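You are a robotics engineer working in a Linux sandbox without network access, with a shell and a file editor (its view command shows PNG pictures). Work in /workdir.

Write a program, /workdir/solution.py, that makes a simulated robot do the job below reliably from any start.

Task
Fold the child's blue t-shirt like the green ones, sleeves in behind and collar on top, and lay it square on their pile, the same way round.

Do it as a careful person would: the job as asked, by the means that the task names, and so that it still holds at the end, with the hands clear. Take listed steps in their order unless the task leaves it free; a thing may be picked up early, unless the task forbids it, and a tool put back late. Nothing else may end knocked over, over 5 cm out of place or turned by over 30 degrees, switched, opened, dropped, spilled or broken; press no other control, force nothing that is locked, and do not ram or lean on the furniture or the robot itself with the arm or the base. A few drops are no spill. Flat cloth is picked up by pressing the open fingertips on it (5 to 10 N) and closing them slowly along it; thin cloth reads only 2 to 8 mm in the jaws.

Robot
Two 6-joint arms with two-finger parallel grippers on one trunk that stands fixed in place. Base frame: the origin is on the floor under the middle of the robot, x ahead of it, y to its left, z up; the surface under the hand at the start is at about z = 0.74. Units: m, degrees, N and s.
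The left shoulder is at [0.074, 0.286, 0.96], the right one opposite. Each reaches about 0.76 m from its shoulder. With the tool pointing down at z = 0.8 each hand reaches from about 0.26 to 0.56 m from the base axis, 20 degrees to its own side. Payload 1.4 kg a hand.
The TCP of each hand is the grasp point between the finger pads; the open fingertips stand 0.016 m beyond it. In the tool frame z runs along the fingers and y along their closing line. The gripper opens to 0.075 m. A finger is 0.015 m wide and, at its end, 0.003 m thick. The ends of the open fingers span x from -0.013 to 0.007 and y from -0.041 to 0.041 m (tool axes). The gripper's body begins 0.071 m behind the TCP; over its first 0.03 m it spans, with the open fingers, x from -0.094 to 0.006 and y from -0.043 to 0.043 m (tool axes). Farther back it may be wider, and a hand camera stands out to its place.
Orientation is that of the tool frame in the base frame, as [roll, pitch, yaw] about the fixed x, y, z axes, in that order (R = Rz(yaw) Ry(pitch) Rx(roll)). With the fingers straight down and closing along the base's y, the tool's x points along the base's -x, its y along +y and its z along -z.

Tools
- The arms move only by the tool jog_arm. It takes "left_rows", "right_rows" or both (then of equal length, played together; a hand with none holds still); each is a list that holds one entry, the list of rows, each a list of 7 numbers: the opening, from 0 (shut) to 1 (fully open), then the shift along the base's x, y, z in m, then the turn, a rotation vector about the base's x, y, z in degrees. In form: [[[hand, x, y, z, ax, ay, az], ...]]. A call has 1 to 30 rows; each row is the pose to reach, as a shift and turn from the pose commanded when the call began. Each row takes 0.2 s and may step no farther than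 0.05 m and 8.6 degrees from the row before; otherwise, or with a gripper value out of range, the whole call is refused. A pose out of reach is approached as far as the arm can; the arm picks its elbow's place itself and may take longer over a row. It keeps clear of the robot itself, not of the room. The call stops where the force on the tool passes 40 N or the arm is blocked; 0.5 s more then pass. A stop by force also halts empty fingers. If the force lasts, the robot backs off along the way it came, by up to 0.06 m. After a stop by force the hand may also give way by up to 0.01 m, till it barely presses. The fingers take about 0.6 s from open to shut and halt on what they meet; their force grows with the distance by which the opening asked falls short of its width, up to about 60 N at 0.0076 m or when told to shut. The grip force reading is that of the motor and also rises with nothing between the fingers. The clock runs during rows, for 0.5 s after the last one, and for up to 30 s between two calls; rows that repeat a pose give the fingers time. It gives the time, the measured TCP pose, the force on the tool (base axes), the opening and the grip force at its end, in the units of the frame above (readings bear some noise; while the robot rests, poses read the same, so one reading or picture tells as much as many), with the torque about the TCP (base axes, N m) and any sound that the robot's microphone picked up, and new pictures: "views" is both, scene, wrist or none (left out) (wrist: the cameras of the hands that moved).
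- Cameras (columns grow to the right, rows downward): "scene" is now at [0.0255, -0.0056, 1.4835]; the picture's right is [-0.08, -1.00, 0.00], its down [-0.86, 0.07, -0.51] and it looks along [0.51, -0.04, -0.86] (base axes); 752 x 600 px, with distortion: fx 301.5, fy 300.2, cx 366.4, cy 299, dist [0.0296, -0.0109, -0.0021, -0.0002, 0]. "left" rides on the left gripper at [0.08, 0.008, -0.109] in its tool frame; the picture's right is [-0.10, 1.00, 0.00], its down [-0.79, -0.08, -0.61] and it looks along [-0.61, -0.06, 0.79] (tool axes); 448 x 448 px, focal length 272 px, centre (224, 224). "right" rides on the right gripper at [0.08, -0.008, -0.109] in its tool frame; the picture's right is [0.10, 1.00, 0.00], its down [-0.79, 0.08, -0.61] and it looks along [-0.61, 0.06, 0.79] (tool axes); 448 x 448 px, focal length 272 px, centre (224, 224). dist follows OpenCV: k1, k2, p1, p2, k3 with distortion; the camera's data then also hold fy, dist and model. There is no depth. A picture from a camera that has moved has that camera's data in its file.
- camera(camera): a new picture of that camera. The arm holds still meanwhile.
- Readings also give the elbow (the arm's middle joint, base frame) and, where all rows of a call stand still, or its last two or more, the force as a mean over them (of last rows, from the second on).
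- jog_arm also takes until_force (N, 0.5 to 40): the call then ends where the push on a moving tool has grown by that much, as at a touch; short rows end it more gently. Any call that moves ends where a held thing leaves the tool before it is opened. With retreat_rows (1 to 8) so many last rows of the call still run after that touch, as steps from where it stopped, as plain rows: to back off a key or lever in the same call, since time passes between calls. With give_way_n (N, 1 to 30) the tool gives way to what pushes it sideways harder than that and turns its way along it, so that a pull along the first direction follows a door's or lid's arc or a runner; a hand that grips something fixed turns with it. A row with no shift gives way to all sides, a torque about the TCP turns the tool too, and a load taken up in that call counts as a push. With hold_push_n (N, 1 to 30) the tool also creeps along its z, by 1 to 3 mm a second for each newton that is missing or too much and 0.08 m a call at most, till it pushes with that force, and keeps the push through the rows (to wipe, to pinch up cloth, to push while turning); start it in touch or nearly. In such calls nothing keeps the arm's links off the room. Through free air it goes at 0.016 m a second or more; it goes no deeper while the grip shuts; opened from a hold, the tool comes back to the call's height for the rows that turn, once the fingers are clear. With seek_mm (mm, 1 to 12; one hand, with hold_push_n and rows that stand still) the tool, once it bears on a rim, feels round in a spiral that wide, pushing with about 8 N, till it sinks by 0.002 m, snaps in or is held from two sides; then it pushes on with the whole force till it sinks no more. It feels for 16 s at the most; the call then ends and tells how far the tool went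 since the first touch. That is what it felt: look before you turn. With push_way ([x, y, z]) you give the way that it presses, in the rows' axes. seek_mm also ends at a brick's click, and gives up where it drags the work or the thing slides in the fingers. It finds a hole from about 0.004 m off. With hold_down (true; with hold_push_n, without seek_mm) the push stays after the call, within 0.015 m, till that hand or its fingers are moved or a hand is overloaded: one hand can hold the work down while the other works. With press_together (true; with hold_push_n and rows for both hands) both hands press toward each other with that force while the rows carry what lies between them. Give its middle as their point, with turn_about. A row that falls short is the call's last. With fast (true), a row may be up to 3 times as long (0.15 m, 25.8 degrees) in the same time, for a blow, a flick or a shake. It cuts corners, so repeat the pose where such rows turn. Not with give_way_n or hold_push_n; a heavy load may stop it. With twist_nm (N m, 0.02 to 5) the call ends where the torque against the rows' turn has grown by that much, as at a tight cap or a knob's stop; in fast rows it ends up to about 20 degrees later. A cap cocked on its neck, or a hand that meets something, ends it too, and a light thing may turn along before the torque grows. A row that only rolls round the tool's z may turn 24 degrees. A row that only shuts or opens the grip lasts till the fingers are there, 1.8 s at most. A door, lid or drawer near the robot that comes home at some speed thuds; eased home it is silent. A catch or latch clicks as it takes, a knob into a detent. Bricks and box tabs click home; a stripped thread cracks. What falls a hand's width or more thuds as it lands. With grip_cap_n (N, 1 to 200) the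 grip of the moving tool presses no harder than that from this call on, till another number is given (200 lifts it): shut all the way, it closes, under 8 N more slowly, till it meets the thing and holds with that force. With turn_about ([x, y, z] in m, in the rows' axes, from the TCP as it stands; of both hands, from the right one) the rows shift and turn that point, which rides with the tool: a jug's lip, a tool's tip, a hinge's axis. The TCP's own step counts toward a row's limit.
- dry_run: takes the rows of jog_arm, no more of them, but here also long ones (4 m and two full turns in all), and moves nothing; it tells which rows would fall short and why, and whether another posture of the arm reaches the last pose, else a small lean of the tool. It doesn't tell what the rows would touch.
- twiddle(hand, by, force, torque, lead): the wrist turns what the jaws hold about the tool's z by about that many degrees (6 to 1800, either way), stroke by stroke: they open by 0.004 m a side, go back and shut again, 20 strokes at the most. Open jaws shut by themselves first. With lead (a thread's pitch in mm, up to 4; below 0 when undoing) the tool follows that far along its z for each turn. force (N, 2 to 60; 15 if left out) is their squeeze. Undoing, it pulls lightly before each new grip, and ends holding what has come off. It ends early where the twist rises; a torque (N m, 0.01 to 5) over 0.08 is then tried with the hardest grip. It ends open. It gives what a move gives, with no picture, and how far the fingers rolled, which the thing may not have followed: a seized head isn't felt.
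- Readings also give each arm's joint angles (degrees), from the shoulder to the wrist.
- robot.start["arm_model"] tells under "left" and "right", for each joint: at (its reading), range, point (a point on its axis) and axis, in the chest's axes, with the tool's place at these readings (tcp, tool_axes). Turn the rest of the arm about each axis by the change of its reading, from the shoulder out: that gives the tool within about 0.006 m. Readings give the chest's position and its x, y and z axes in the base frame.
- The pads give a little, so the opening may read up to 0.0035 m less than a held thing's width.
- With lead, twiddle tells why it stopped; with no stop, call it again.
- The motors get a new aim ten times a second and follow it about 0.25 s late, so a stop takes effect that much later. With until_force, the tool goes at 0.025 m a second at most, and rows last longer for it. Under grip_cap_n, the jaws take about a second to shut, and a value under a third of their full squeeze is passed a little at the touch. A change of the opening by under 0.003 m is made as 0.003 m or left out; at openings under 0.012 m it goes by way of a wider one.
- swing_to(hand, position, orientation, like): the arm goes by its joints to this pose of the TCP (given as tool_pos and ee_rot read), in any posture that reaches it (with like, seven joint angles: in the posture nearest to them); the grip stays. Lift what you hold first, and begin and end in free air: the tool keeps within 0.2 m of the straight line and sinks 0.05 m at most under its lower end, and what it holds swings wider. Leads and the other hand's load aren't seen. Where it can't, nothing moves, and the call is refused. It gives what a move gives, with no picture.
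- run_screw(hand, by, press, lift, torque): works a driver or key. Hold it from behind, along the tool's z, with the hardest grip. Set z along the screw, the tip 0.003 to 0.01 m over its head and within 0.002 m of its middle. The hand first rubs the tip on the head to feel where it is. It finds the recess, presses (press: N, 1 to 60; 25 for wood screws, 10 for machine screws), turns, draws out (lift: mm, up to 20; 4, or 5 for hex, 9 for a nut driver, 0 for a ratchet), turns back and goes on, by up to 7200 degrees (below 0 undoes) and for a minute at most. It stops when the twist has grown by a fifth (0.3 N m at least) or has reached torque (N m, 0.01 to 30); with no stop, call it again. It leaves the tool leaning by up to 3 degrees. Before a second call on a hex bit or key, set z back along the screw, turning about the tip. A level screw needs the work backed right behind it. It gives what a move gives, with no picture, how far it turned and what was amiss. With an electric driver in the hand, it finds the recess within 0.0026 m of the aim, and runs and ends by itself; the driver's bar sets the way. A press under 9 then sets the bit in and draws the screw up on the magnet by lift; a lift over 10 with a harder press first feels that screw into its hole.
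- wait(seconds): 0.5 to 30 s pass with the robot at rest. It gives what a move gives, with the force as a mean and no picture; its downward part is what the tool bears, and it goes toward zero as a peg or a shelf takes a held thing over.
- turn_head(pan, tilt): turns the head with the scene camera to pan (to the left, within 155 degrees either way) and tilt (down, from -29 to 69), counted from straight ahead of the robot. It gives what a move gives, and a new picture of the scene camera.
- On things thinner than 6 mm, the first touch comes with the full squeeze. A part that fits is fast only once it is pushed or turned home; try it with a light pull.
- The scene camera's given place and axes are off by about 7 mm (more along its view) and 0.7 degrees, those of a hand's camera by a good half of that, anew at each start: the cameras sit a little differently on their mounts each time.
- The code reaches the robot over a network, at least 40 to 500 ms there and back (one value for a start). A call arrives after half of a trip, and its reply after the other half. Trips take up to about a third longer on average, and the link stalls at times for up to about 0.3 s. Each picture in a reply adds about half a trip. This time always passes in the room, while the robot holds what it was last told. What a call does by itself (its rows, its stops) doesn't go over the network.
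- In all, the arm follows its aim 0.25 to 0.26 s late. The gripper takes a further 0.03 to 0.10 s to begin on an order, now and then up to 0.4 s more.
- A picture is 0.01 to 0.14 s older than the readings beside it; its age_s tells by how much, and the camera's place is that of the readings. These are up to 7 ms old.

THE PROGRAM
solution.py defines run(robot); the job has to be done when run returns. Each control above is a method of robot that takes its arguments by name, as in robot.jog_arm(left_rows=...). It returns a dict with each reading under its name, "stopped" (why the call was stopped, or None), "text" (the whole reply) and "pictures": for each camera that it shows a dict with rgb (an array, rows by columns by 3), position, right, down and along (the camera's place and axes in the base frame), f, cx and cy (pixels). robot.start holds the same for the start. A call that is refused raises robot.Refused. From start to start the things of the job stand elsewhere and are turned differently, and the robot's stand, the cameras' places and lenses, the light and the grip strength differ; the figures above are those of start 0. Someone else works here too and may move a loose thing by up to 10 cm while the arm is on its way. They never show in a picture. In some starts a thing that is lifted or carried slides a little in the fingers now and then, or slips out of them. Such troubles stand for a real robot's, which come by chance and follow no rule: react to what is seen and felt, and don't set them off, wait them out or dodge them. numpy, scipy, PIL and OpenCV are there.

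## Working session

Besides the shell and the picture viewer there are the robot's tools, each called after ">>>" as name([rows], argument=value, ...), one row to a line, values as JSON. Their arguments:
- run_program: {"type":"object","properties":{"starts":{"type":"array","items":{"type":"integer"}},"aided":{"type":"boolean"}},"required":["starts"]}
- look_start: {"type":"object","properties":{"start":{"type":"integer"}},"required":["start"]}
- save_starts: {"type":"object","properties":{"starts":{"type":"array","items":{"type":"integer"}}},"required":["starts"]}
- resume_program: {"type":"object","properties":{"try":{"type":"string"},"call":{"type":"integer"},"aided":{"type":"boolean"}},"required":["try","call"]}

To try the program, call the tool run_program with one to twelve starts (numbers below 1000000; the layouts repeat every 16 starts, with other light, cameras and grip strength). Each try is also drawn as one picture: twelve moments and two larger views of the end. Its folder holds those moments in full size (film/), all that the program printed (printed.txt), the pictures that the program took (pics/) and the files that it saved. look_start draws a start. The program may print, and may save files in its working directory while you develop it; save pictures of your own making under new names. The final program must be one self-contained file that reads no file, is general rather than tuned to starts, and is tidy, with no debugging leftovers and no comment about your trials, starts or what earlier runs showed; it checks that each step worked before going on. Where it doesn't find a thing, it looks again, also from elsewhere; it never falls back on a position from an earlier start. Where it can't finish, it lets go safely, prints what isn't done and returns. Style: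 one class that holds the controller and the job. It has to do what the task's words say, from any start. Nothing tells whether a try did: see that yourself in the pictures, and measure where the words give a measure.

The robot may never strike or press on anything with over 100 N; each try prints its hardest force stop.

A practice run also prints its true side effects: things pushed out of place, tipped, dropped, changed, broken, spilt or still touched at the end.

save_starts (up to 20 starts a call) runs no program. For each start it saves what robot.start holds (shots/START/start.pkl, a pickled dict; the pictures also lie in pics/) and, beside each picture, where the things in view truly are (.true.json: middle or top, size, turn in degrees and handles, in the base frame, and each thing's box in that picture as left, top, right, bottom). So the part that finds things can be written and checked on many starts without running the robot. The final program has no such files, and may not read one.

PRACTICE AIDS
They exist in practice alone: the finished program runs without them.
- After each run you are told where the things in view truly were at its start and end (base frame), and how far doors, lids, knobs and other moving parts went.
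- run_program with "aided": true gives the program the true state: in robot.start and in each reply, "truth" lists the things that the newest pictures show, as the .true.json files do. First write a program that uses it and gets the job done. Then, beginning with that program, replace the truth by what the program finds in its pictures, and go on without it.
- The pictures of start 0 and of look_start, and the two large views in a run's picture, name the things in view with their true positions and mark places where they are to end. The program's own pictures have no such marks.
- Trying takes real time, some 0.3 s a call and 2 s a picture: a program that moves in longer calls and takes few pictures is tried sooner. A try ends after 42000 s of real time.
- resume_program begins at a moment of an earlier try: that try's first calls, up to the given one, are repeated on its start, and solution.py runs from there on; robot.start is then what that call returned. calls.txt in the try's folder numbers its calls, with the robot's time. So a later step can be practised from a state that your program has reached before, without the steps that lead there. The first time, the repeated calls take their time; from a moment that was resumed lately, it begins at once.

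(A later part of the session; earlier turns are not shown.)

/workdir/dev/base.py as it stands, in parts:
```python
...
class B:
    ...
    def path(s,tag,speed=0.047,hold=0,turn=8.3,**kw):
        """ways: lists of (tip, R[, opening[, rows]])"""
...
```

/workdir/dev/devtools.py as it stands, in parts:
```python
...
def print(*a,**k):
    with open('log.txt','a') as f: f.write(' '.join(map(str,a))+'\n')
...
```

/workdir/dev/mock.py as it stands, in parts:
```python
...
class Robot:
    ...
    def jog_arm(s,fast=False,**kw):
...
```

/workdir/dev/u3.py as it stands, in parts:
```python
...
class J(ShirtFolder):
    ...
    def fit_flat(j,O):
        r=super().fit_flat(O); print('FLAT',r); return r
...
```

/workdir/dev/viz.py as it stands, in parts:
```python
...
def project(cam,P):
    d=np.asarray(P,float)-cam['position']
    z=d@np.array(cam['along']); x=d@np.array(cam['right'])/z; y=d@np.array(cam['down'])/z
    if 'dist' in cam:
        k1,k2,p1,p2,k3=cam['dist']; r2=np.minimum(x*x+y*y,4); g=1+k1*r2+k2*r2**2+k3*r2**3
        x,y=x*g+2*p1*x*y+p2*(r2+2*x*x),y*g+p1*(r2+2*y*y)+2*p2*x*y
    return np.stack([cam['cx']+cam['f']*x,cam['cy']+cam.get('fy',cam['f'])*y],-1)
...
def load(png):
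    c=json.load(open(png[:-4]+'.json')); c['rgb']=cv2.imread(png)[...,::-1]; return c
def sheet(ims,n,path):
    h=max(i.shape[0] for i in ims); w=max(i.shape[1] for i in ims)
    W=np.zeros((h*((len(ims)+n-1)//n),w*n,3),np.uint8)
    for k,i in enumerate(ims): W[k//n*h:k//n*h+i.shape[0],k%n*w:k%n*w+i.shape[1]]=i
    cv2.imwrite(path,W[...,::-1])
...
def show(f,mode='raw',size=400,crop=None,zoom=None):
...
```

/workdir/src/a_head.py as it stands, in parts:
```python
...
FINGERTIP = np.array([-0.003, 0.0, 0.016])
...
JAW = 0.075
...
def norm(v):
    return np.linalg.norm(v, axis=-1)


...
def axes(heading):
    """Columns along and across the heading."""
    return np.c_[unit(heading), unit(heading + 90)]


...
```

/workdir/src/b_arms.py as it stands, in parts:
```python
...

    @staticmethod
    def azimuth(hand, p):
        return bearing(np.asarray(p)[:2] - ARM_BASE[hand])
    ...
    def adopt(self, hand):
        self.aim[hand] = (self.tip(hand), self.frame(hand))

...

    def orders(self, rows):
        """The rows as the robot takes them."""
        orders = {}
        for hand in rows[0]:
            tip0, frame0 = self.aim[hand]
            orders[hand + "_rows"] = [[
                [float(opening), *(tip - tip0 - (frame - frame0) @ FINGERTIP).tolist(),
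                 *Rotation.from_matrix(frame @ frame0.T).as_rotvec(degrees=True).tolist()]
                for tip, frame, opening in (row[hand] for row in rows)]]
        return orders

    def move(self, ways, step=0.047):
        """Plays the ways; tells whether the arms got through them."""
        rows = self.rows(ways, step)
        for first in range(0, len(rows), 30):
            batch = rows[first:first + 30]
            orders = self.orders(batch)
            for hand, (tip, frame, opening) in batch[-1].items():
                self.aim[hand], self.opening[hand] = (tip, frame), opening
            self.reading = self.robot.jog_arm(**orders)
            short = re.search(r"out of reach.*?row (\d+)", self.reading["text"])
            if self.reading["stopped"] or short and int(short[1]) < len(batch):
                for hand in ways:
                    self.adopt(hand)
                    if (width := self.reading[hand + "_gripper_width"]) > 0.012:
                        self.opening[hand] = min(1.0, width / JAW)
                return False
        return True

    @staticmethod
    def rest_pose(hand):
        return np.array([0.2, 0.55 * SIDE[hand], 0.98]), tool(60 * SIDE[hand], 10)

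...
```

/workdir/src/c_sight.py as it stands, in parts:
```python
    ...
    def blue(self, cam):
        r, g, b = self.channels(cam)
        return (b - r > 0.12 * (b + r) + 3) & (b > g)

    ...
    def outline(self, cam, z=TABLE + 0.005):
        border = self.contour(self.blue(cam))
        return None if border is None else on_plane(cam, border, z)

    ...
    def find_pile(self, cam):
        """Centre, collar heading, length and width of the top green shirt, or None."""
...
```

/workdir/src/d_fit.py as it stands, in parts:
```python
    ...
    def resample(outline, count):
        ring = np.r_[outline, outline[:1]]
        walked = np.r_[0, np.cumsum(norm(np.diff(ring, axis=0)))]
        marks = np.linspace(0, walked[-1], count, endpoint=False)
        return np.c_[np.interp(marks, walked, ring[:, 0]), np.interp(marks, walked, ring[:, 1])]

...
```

View /workdir/tmp/r.png

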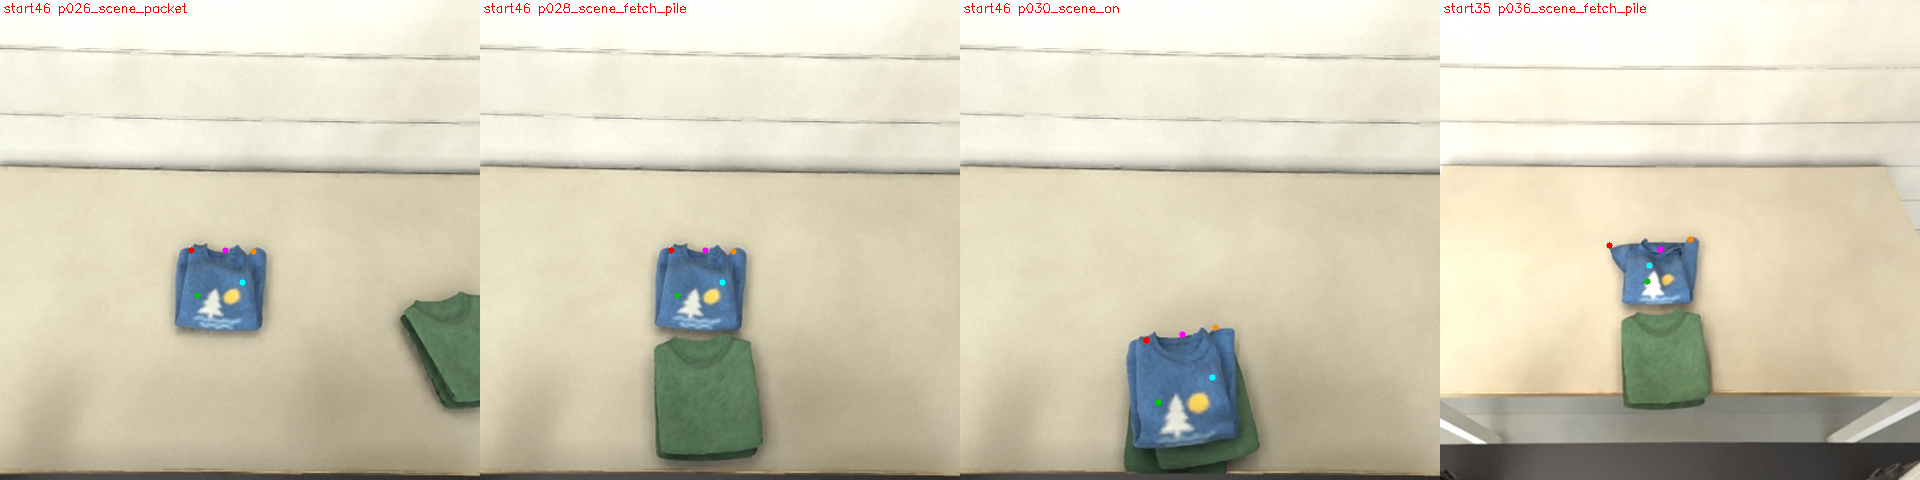

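```bash
cd /workdir; python - <<'E'
import sys; sys.path.insert(0,'/workdir/dev'); from lib import *
m=R_.start['arm_model']['left']
print({k:(v if k!='joints' else [(x['at'],x['range']) for x in v]) for k,v in m.items()} if isinstance(m,dict) else m)
E
grep -h "dry" runs/034*/log.txt runs/033*/log.txt | cut -c1-170 | sed 's/[0-9]\.[0-9]*/N/g; s/row [0-9]*/row K/' | sort | uniq -c | sort -rn | head; grep -n -v "rest<\|calibrate" runs/034_start38/log.txt | cut -c1-190 | sed -n 12,75p
```

```text
{'at': [45.72, 20.15, 0.0, 81.75, 77.98, 90.22, 45.54], 'range': [[-148.0, 173.0], [-88.0, 118.0], [0.0, 0.0], [2.0, 175.0], [-88.0, 88.0], [2.0, 178.0], [-118.0, 118.0]], 'point': [[0.06, 0.3, -0.0409], [0.0739, 0.2857, 0.0], [0.0739, 0.2857, 0.0], [0.1374, 0.2205, 0.2478], [0.3135, 0.0401, 0.256], [0.3412, 0.0117, 0.1821], [0.3137, 0.04, 0.1467]], 'axis': [[0.0, 0.0, -1.0], [0.7159, 0.6982, 0.0], [0.0, 0.0, 0.0], [0.7159, 0.6982, 0.0], [0.7159, 0.6982, 0.0], [0.6982, -0.7159, 0.0021], [-0.0043, -0.0012, 1.0]], 'slides': [False, False, False, False, False, False, False], 'tcp': [0.2703, 0.0403, 0.0155], 'tool_axes': [[-1.0, 0.0031, -0.0043], [0.0031, 1.0, 0.0012], [0.0043, 0.0012, -1.0]]}
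     18      dry left hand would fall short: row K, 13, 14, 15, 16, 17, 18 (row 12: joint 6 at its end (1 is at the shoulder); short by N m an
      8      dry right hand would fall short: row K, 13, 14, 15, 16, 17 (row 12: joint 6 at its end (1 is at the shoulder); short by N m and 13
      3      dry left hand would fall short: row K, 14, 15, 16, 17 (row 13: joint 6 at its end (1 is at the shoulder); short by N m and 14N 
      3      dry left hand would fall short: row K, 13, 14, 15, 16, 17, 18 (row 12: joint 6 at its end (1 is at the shoulder); short by N m and
      2      dry left hand would fall short: row K, 13, 14, 15, 16, 17 (row 12: joint 6 at its end (1 is at the shoulder); short by N m and 129
      2      dry left hand would fall short: row K, 13, 14, 15, 16, 17 (row 12: joint 6 at its end (1 is at the shoulder); short by N m and 128
      2      dry left hand would fall short: row K, 13, 14, 15, 16 (row 12: joint 6 at its end (1 is at the shoulder); short by N m and 14N 
      1      dry right hand would fall short: row K, 13, 14, 15, 16 (row 12: joint 6 at its end (1 is at the shoulder); short by N m and 12N 
      1      dry right hand would fall short: row K, 13, 14, 15, 16 (row 12: joint 6 at its end (1 is at the shoulder); short by N m and 12N
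      1      dry left hand would fall short: row K, 13, 14, 15, 16 (row 12: joint 6 at its end (1 is at the shoulder); short by N m and 15N d
21:tighten<hang t=46.9 w=277 |l [0.388 0.157 1.186] e[-2 -1 -4] F[ 2 -2  4] w2.3 |r [ 0.388 -0.155  1.188] e[-2  3 -2] F[3 3 4] w2.0
22:tighten<hang t=47.8 w=293 |l [0.387 0.173 1.186] e[-2 -3 -4] F[-2  0 -4] w2.3 |r [ 0.387 -0.173  1.188] e[-2  3 -2] F[3 2 4] w2.0
23:tighten<hang t=48.8 w=311 |l [0.387 0.187 1.187] e[-2 -5 -3] F[ 4 -1  6] w2.3 |r [ 0.388 -0.187  1.187] e[-2  6 -3] F[1 2 2] w2.0
24:lay_away<turn_over t=54.4 w=420 |l [0.711 0.178 0.763] e[ 1 -4  5] F[-16   3   3] w2.3 |r [ 0.71  -0.178  0.762] e[1 4 4] F[10  3 -1] w2.0
25:let_go<lay_away t=59.6 w=470 |l [0.2   0.549 0.98 ] e[ 0 -1  0] F[-2 -2 -1] w16.2 |r [ 0.198 -0.548  0.98 ] e[-2  2  0] F[ 2 -1  1] w17.2
26:ITER None
27:   pic11 truth [[0.578, 0.067, 0.746], [0.669, 0.25, 0.749], [0.382, 0.11, 0.746], [0.714, -0.21, 0.756], [0.483, -0.129, 0.744]] 0.72 0.768
28:   plan [0.382 0.109] [ 0.734 -0.171] False [2, 3] [0.001, 0.043]
29:   plan [ 0.734 -0.171] [0.382 0.109] False [3, 2] [0.043, 0.001]
30:   plan [0.382 0.109] [ 0.716 -0.209] True [2, 3] [0.001, 0.002]
31:pinch<hang t=65.7 w=482 |l [0.394 0.102 0.763] e[ 2 -1  3] F[0 1 1] w37.3 |r [ 0.709 -0.203  0.762] e[ 0 -2  2] F[11  1 -1] w38.0
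32:pinch<hang t=68.8 w=542 |l [0.394 0.101 0.743] e[12 -8  9] F[2 0 4] w2.3 |r [ 0.704 -0.201  0.743] e[12  3 17] F[9 1 0] w3.0
33:hang<turn_over t=73.4 w=639 |l [0.386 0.215 1.188] e[-3 -5 -2] F[-2  1 -7] w2.3 |r [ 0.39  -0.215  1.186] e[ 1  5 -4] F[5 1 7] w3.0
34:tighten<hang t=74.3 w=658 |l [0.387 0.224 1.188] e[-2 -8 -2] F[ 3 -3  6] w2.3 |r [ 0.388 -0.224  1.187] e[-1  7 -3] F[-2  0 -3] w3.0
35:lay_away<turn_over t=80.0 w=773 |l [0.711 0.214 0.765] e[ 1 -5  7] F[-5  0  1] w2.3 |r [ 0.707 -0.214  0.759] e[-2  5  1] F[15  3 -3] w3.0
36:let_go<lay_away t=85.1 w=820 |l [0.199 0.549 0.981] e[-1 -1  1] F[-1 -6 -3] w16.5 |r [ 0.199 -0.549  0.98 ] e[-1  1  0] F[-2  6 -3] w16.8
37:ITER None
38:   pic13 truth [[0.408, -0.162, 0.742], [0.409, 0.136, 0.752], [0.712, 0.224, 0.748], [0.696, -0.261, 0.751], [0.626, -0.015, 0.746]] 0.72 0.767
39:     dry left hand would fall short: row 12, 13, 14, 15, 16, 17, 18 (row 12: joint 6 at its end (1 is at the shoulder); short by 0.021 m an
40:     dry left hand would fall short: row 12, 13, 14, 15, 16, 17, 18 (row 12: joint 6 at its end (1 is at the shoulder); short by 0.021 m an
41:     dry left hand would fall short: row 12, 13, 14, 15, 16, 17, 18 (row 12: joint 6 at its end (1 is at the shoulder); short by 0.021 m an
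42:     dry left hand would fall short: row 12, 13, 14, 15, 16, 17, 18 (row 12: joint 6 at its end (1 is at the shoulder); short by 0.021 m an
43:     dry left hand would fall short: row 12, 13, 14, 15, 16, 17, 18 (row 12: joint 6 at its end (1 is at the shoulder); short by 0.021 m an
44:     dry left hand would fall short: row 12, 13, 14, 15, 16, 17, 18 (row 12: joint 6 at its end (1 is at the shoulder); short by 0.021 m an
45:     dry left hand would fall short: row 12, 13, 14, 15, 16, 17, 18 (row 12: joint 6 at its end (1 is at the shoulder); short by 0.021 m an
46:     dry left hand would fall short: row 12, 13, 14, 15, 16, 17, 18 (row 12: joint 6 at its end (1 is at the shoulder); short by 0.021 m an
47:   plan [0.41  0.127] [ 0.41  -0.168] False [1, 0] [0.009, 0.007]
48:   plan [ 0.41  -0.168] [0.41  0.127] False [0, 1] [0.007, 0.009]
49:   plan [0.652 0.175] [ 0.701 -0.26 ] True [2, 3] [0.077, 0.005]
50:pinch<hang t=92.5 w=843 |l [0.663 0.168 0.766] e[ 2 -1  6] F[0 0 2] w37.3 |r [ 0.697 -0.252  0.761] e[ 1 -2  1] F[0 0 0] w38.0
51:pinch<hang t=95.6 w=903 |l [0.669 0.166 0.757] e[23 -6 29] F[ 2 -1  3] w2.6 |r [ 0.689 -0.252  0.741] e[ 9 -1 14] F[3 1 3] w0.0
52:put_down<hang t=96.9 w=931 |r [ 0.687 -0.253  0.741] e[ 7 -2  4] F[1 1 0] w38.0
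54:let_go<put_down t=106.0 w=1082 |l [0.197 0.552 0.98 ] e[-3  2  0] F[-2 -6 -3] w37.6
55:ITER None
56:   pic15 truth [[0.411, -0.16, 0.742], [0.41, 0.139, 0.751], [0.714, 0.222, 0.746], [0.699, -0.257, 0.75], [0.627, -0.011, 0.746]] 0.71 0.767
57:     dry left hand would fall short: row 12, 13, 14, 15, 16, 17, 18 (row 12: joint 6 at its end (1 is at the shoulder); short by 0.021 m an
58:     dry left hand would fall short: row 12, 13, 14, 15, 16, 17, 18 (row 12: joint 6 at its end (1 is at the shoulder); short by 0.021 m an
59:     dry left hand would fall short: row 12, 13, 14, 15, 16, 17, 18 (row 12: joint 6 at its end (1 is at the shoulder); short by 0.02 m and
60:     dry left hand would fall short: row 12, 13, 14, 15, 16, 17, 18 (row 12: joint 6 at its end (1 is at the shoulder); short by 0.02 m and
61:     dry left hand would fall short: row 13, 14, 15, 16, 17 (row 13: joint 6 at its end (1 is at the shoulder); short by 0.019 m and 140.0 
62:     dry left hand would fall short: row 12, 13, 14, 15, 16, 17, 18 (row 12: joint 6 at its end (1 is at the shoulder); short by 0.021 m an
63:     dry left hand would fall short: row 13, 14, 15, 16, 17 (row 13: joint 6 at its end (1 is at the shoulder); short by 0.019 m and 140.0 
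64:     dry left hand would fall short: row 12, 13, 14, 15, 16, 17, 18 (row 12: joint 6 at its end (1 is at the shoulder); short by 0.02 m and
65:   plan [0.411 0.129] [ 0.408 -0.163] False [1, 0] [0.01, 0.004]
66:   plan [ 0.408 -0.163] [0.411 0.129] False [0, 1] [0.004, 0.01]
67:   plan [0.716 0.212] [ 0.7   -0.258] True [2, 3] [0.01, 0.001]
68:pinch<hang t=113.5 w=1119 |l [0.711 0.203 0.766] e[1 1 6] F[-5  0  1] w37.6 |r [ 0.696 -0.247  0.763] e[-1  0  3] F[-12  -2   2] w38.0
69:pinch<hang t=116.6 w=1198 |l [0.713 0.198 0.757] e[20 -7 31] F[-4  1  5] w2.0 |r [ 0.69  -0.251  0.74 ] e[ 9 -2 14] F[-6 -1  1] w0.0
70:put_down<hang t=117.8 w=1231 |r [ 0.688 -0.254  0.741] e[ 7 -5  4] F[-2  0  1] w38.0
72:let_go<put_down t=127.2 w=1399 |l [0.201 0.548 0.981] e[ 1 -2  1] F[ 1  0 -2] w38.0
73:ITER None
74:   pic17 truth [[0.411, -0.158, 0.742], [0.411, 0.14, 0.752], [0.726, 0.198, 0.75], [0.699, -0.257, 0.75], [0.628, -0.011, 0.746]] 0.71 0.767
75:     dry left hand would fall short: row 12, 13, 14, 15, 16, 17, 18 (row 12: joint 6 at its end (1 is at the shoulder); short by 0.021 m an
76:     dry left hand would fall short: row 12, 13, 14, 15, 16, 17, 18 (row 12: joint 6 at its end (1 is at the shoulder); short by 0.021 m an
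77:     dry left hand would fall short: row 12, 13, 14, 15, 16, 17, 18 (row 12: joint 6 at its end (1 is at the shoulder); short by 0.021 m an
78:     dry left hand would fall short: row 12, 13, 14, 15, 16, 17, 18 (row 12: joint 6 at its end (1 is at the shoulder); short by 0.021 m an
79:     dry left hand would fall short: row 12, 13, 14, 15, 16, 17, 18 (row 12: joint 6 at its end (1 is at the shoulder); short by 0.021 m an
80:     dry left hand would fall short: row 13, 14, 15, 16, 17 (row 13: joint 6 at its end (1 is at the shoulder); short by 0.019 m and 140.0 
81:     dry left hand would fall short: row 12, 13, 14, 15, 16, 17, 18 (row 12: joint 6 at its end (1 is at the shoulder); short by 0.021 m an
82:     dry left hand would fall short: row 12, 13, 14, 15, 16, 17, 18 (row 12: joint 6 at its end (1 is at the shoulder); short by 0.021 m an
83:   plan [0.411 0.129] [ 0.411 -0.163] False [1, 0] [0.011, 0.005]
84:   plan [ 0.411 -0.163] [0.411 0.129] False [0, 1] [0.005, 0.011]
85:   plan [0.66  0.167] [0.411 0.129] True [2, 1] [0.073, 0.011]
86:pinch<hang t=134.9 w=1430 |l [0.668 0.16  0.763] e[1 1 3] F[10 -2 -1] w38.0 |r [0.42  0.12  0.764] e[1 0 4] F[3 3 0] w38.0
```

```bash
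cd /workdir; cp -r src src_034; python - <<'E'
import re
p='src/b_arms.py'; s=open(p).read()
a=s.index('    def orders('); b=s.index('    @staticmethod\n    def rest_pose')
s=s[:a]+'''    def orders(self, rows):
        """The rows as the robot takes them."""
        orders = {}
        for hand in rows[0]:
            (tip0, frame0), table, last = self.aim[hand], [], np.zeros(3)
            for tip, frame, opening in (row[hand] for row in rows):
                change = Rotation.from_matrix(frame @ frame0.T).as_rotvec(degrees=True)
                last = change * (1 - 360 / norm(change)) if norm(change - last) > 180 else change
                table.append([float(opening), *(tip - tip0 - (frame - frame0) @ FINGERTIP).tolist(), *last.tolist()])
            orders[hand + "_rows"] = [table]
        return orders

    def move(self, ways, step=0.047):
        """Plays the ways, less than half a turn in each call; tells whether the arms got through them."""
        rows = self.rows(ways, step)
        while rows:
            batch = list(itertools.takewhile(
                lambda row: all(np.trace(row[hand][1] @ self.aim[hand][1].T) > -0.9 for hand in row), rows[:30]))
            orders, rows = self.orders(batch), rows[len(batch):]
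            for hand, (tip, frame, opening) in batch[-1].items():
                self.aim[hand], self.opening[hand] = (tip, frame), opening
            self.reading = self.robot.jog_arm(**orders)
            short = re.search(r"out of reach.*?row (\\d+)", self.reading["text"])
            if self.reading["stopped"] or short and int(short[1]) < len(batch):
                for hand in ways:
                    self.adopt(hand)
                    if (width := self.reading[hand + "_gripper_width"]) > 0.012:
                        self.opening[hand] = min(1.0, width / JAW)
                return False
        return True

'''+s[b:]
open(p,'w').write(s)
E
cat > dev/pf.py <<'E'
import sys,glob,time; sys.path.insert(0,'/workdir/dev'); from lib import *
from scipy.ndimage import map_coordinates
def fit_pile(self,cam,guess,size,z0,z1):
    green=self.green(cam)
    parts,_=cv2.findContours(green.astype(np.uint8),cv2.RETR_EXTERNAL,cv2.CHAIN_APPROX_NONE)
    seen=np.concatenate([p[:,0] for p in parts if len(p)>20])
    seen=seen[np.linspace(0,len(seen)-1,120).astype(int)]
    cloth=cv2.morphologyEx((green|self.blue(cam)).astype(np.uint8),cv2.MORPH_CLOSE,np.ones((5,5),np.uint8))
    bare=cv2.distanceTransform(1-cloth,cv2.DIST_L2,5)
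    ring=self.resample(np.array([[1,1],[1,-1],[-1,-1],[-1,1]])*size/2,60)
    def misfit(x):
        rim=x[:2]+ring@axes(x[2]).T
        px=project(cam,np.r_[np.c_[rim,np.full(60,z0)],np.c_[rim,np.full(60,z1)]])
        hull=cv2.convexHull(px.astype(np.float32))
        out=[max(0,-cv2.pointPolygonTest(hull,(float(u),float(v)),True)) for u,v in seen]
        return np.r_[out,map_coordinates(bare,px.T[::-1],order=1,mode='nearest')]
    x=least_squares(misfit,guess,loss='soft_l1',f_scale=1.5,x_scale=[.01,.01,3],diff_step=None,jac=lambda x:np.stack([(misfit(x+d)-misfit(x-d))/2/d.sum() for d in np.diag([.001,.001,.3])],1)).x
    return x
rng=np.random.default_rng(0); D=[]
for f in sorted(glob.glob('/workdir/runs/03[34]*/p*scene*.pkl')):
    if not re.search('p008|p010_scene_prep|home|_on|packet',f): continue
    c=load(f); G=[t for t in c['truth'] if 'green' in t['name']]
    if len(G)==2: D.append((f,c,np.array([*G[0]['centre'][:2],G[0]['yaw']+90])))
print(len(D))
for size,z0,z1 in(((.229,.189),.742,.778),((.22,.183),.745,.775),((.215,.18),.745,.775)):
    E=[]
    for f,c,t in D:
        x=fit_pile(j,c,t+rng.normal(0,1,3)*[.02,.02,8],np.array(size),z0,z1); e=x-t; E.append([*(e[:2]@axes(t[2]))*1000,e[2],'home' in f])
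    E=np.array(E); print(size,E[E[:,3]==0].mean(0),E[E[:,3]==0].std(0)); print(E[E[:,3]==1])
E=[]
for f,c,t in D:
    if 'home' not in f: p=j.find_pile(c); e=np.r_[p.centre,p.heading]-t; E.append([*(e[:2]@axes(t[2]))*1000,e[2]])
print('old',np.mean(E,0),np.std(E,0))
E
time python dev/pf.py; python dev/viz.py 3 500 'runs/034_start47/p027*' 'runs/034_start41/p035*' 'runs/034_start39/p029*'
```

```text
39
(0.229, 0.189) [-6.67   2.235 -2.079  0.   ] [4.033 4.95  1.802 0.   ]
[[  1.298  -8.158  -3.153   1.   ]
 [  0.14   -2.109  -4.14    1.   ]
 [ -5.615   7.376   1.645   1.   ]
 [-17.526  22.404 -13.507   1.   ]
 [ -3.546  -2.79   -1.003   1.   ]]
(0.22, 0.183) [-9.839  3.259 -1.801  0.   ] [3.723 5.027 1.516 0.   ]
[[ -2.795  -5.574  -3.505   1.   ]
 [ -4.249   0.762  -4.358   1.   ]
 [ -9.721   7.352  -0.763   1.   ]
 [-23.532  24.401 -16.131   1.   ]
 [ -8.11   -0.965  -1.808   1.   ]]
(0.215, 0.18) [-11.574   3.765  -1.689   0.   ] [3.737 4.885 1.211 0.   ]
[[ -5.279  -4.153  -3.266   1.   ]
 [ -6.786   2.076  -3.98    1.   ]
 [-12.114   7.731  -1.382   1.   ]
 [-26.008  25.295 -16.797   1.   ]
 [ -9.688   0.22   -2.337   1.   ]]
old [-4.207  2.016 -0.248] [5.251 5.804 0.95 ]
real	0m5.820s
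user	0m4.819s
sys	0m0.770s
```

View /workdir/tmp/r.png

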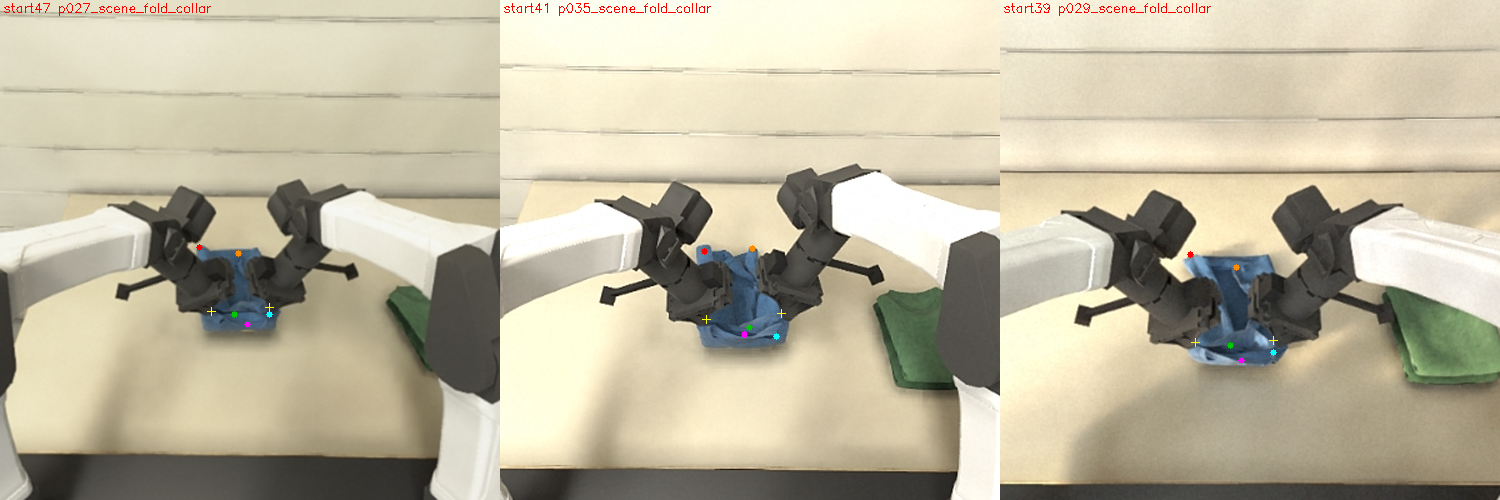

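```bash
cd /workdir; cat > dev/fl.py <<'E'
import sys,glob; sys.path.insert(0,'/workdir/dev'); from lib import *
ims=[]
for d in sorted(glob.glob('/workdir/runs/'+sys.argv[1]+'_*')):
    L=open(d+'/log.txt').read().split('\n'); last=None
    for k,l in enumerate(L):
        if m:=re.match(r'\s+pic(\d+) ',l): last=int(m[1])
        if l.startswith('ITER laid'):
            n=[int(m[1]) for x in L[k:k+4] if (m:=re.match(r'\s+pic(\d+) ',x))]
            if not n: continue
            f=glob.glob(d+f'/p{n[0]:03d}_scene*')[0]; c=load(f); O=j.outline(c); j.heading=0; j.table=c['table']
            neck,hd,fit=j.fit_flat(O); loc=(O-neck)@axes(hd)
            s=[loc[np.argmax(loc@[-0.35,sd])] for sd in(1,-1)]; h=[loc[np.argmax(loc@[1,sd])] for sd in(1,-1)]
            print(d[-2:],neck,round(hd,1),round(fit,2),*s,*h,round(cv2.contourArea(O.astype(np.float32)),3))
            ims.append(viz.show(f,'top',330,zoom=0.6))
viz.sheet(ims,6,'/workdir/tmp/r.png')
E
python dev/fl.py '03[34]'
```

```text
32 [0.286 0.049] -6.2 0.9 [0.097 0.235] [ 0.116 -0.229] [0.405 0.146] [ 0.43  -0.146] 0.131
34 [0.313 0.002] 1.8 0.93 [0.075 0.18 ] [ 0.105 -0.247] [0.43  0.152] [ 0.43 -0.14] 0.134
35 [0.303 0.015] -1.3 0.9 [0.056 0.175] [ 0.084 -0.216] [0.419 0.139] [ 0.42  -0.149] 0.127
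39 [0.284 0.013] -1.3 0.92 [0.089 0.226] [ 0.077 -0.204] [0.411 0.127] [ 0.421 -0.136] 0.129
40 [0.286 0.022] -2.1 0.96 [0.09  0.214] [ 0.084 -0.223] [0.41 0.14] [ 0.425 -0.139] 0.127
41 [0.275 0.007] -2.4 0.79 [0.114 0.215] [ 0.116 -0.234] [0.425 0.127] [ 0.426 -0.114] 0.124
43 [0.29  0.043] -4.7 0.92 [0.065 0.166] [ 0.101 -0.241] [0.405 0.146] [ 0.429 -0.142] 0.128
44 [0.291 0.052] -4.9 0.88 [0.151 0.207] [ 0.102 -0.247] [0.415 0.157] [ 0.427 -0.151] 0.133
45 [0.294 0.051] -6.7 0.92 [0.074 0.181] [ 0.104 -0.249] [0.405 0.147] [ 0.431 -0.12 ] 0.127
46 [0.271 0.038] -3.6 0.98 [0.098 0.244] [ 0.091 -0.207] [0.436 0.145] [ 0.437 -0.153] 0.14
47 [0.299 0.001] 0.2 0.96 [0.102 0.232] [ 0.087 -0.198] [0.417 0.138] [ 0.414 -0.14 ] 0.129
```

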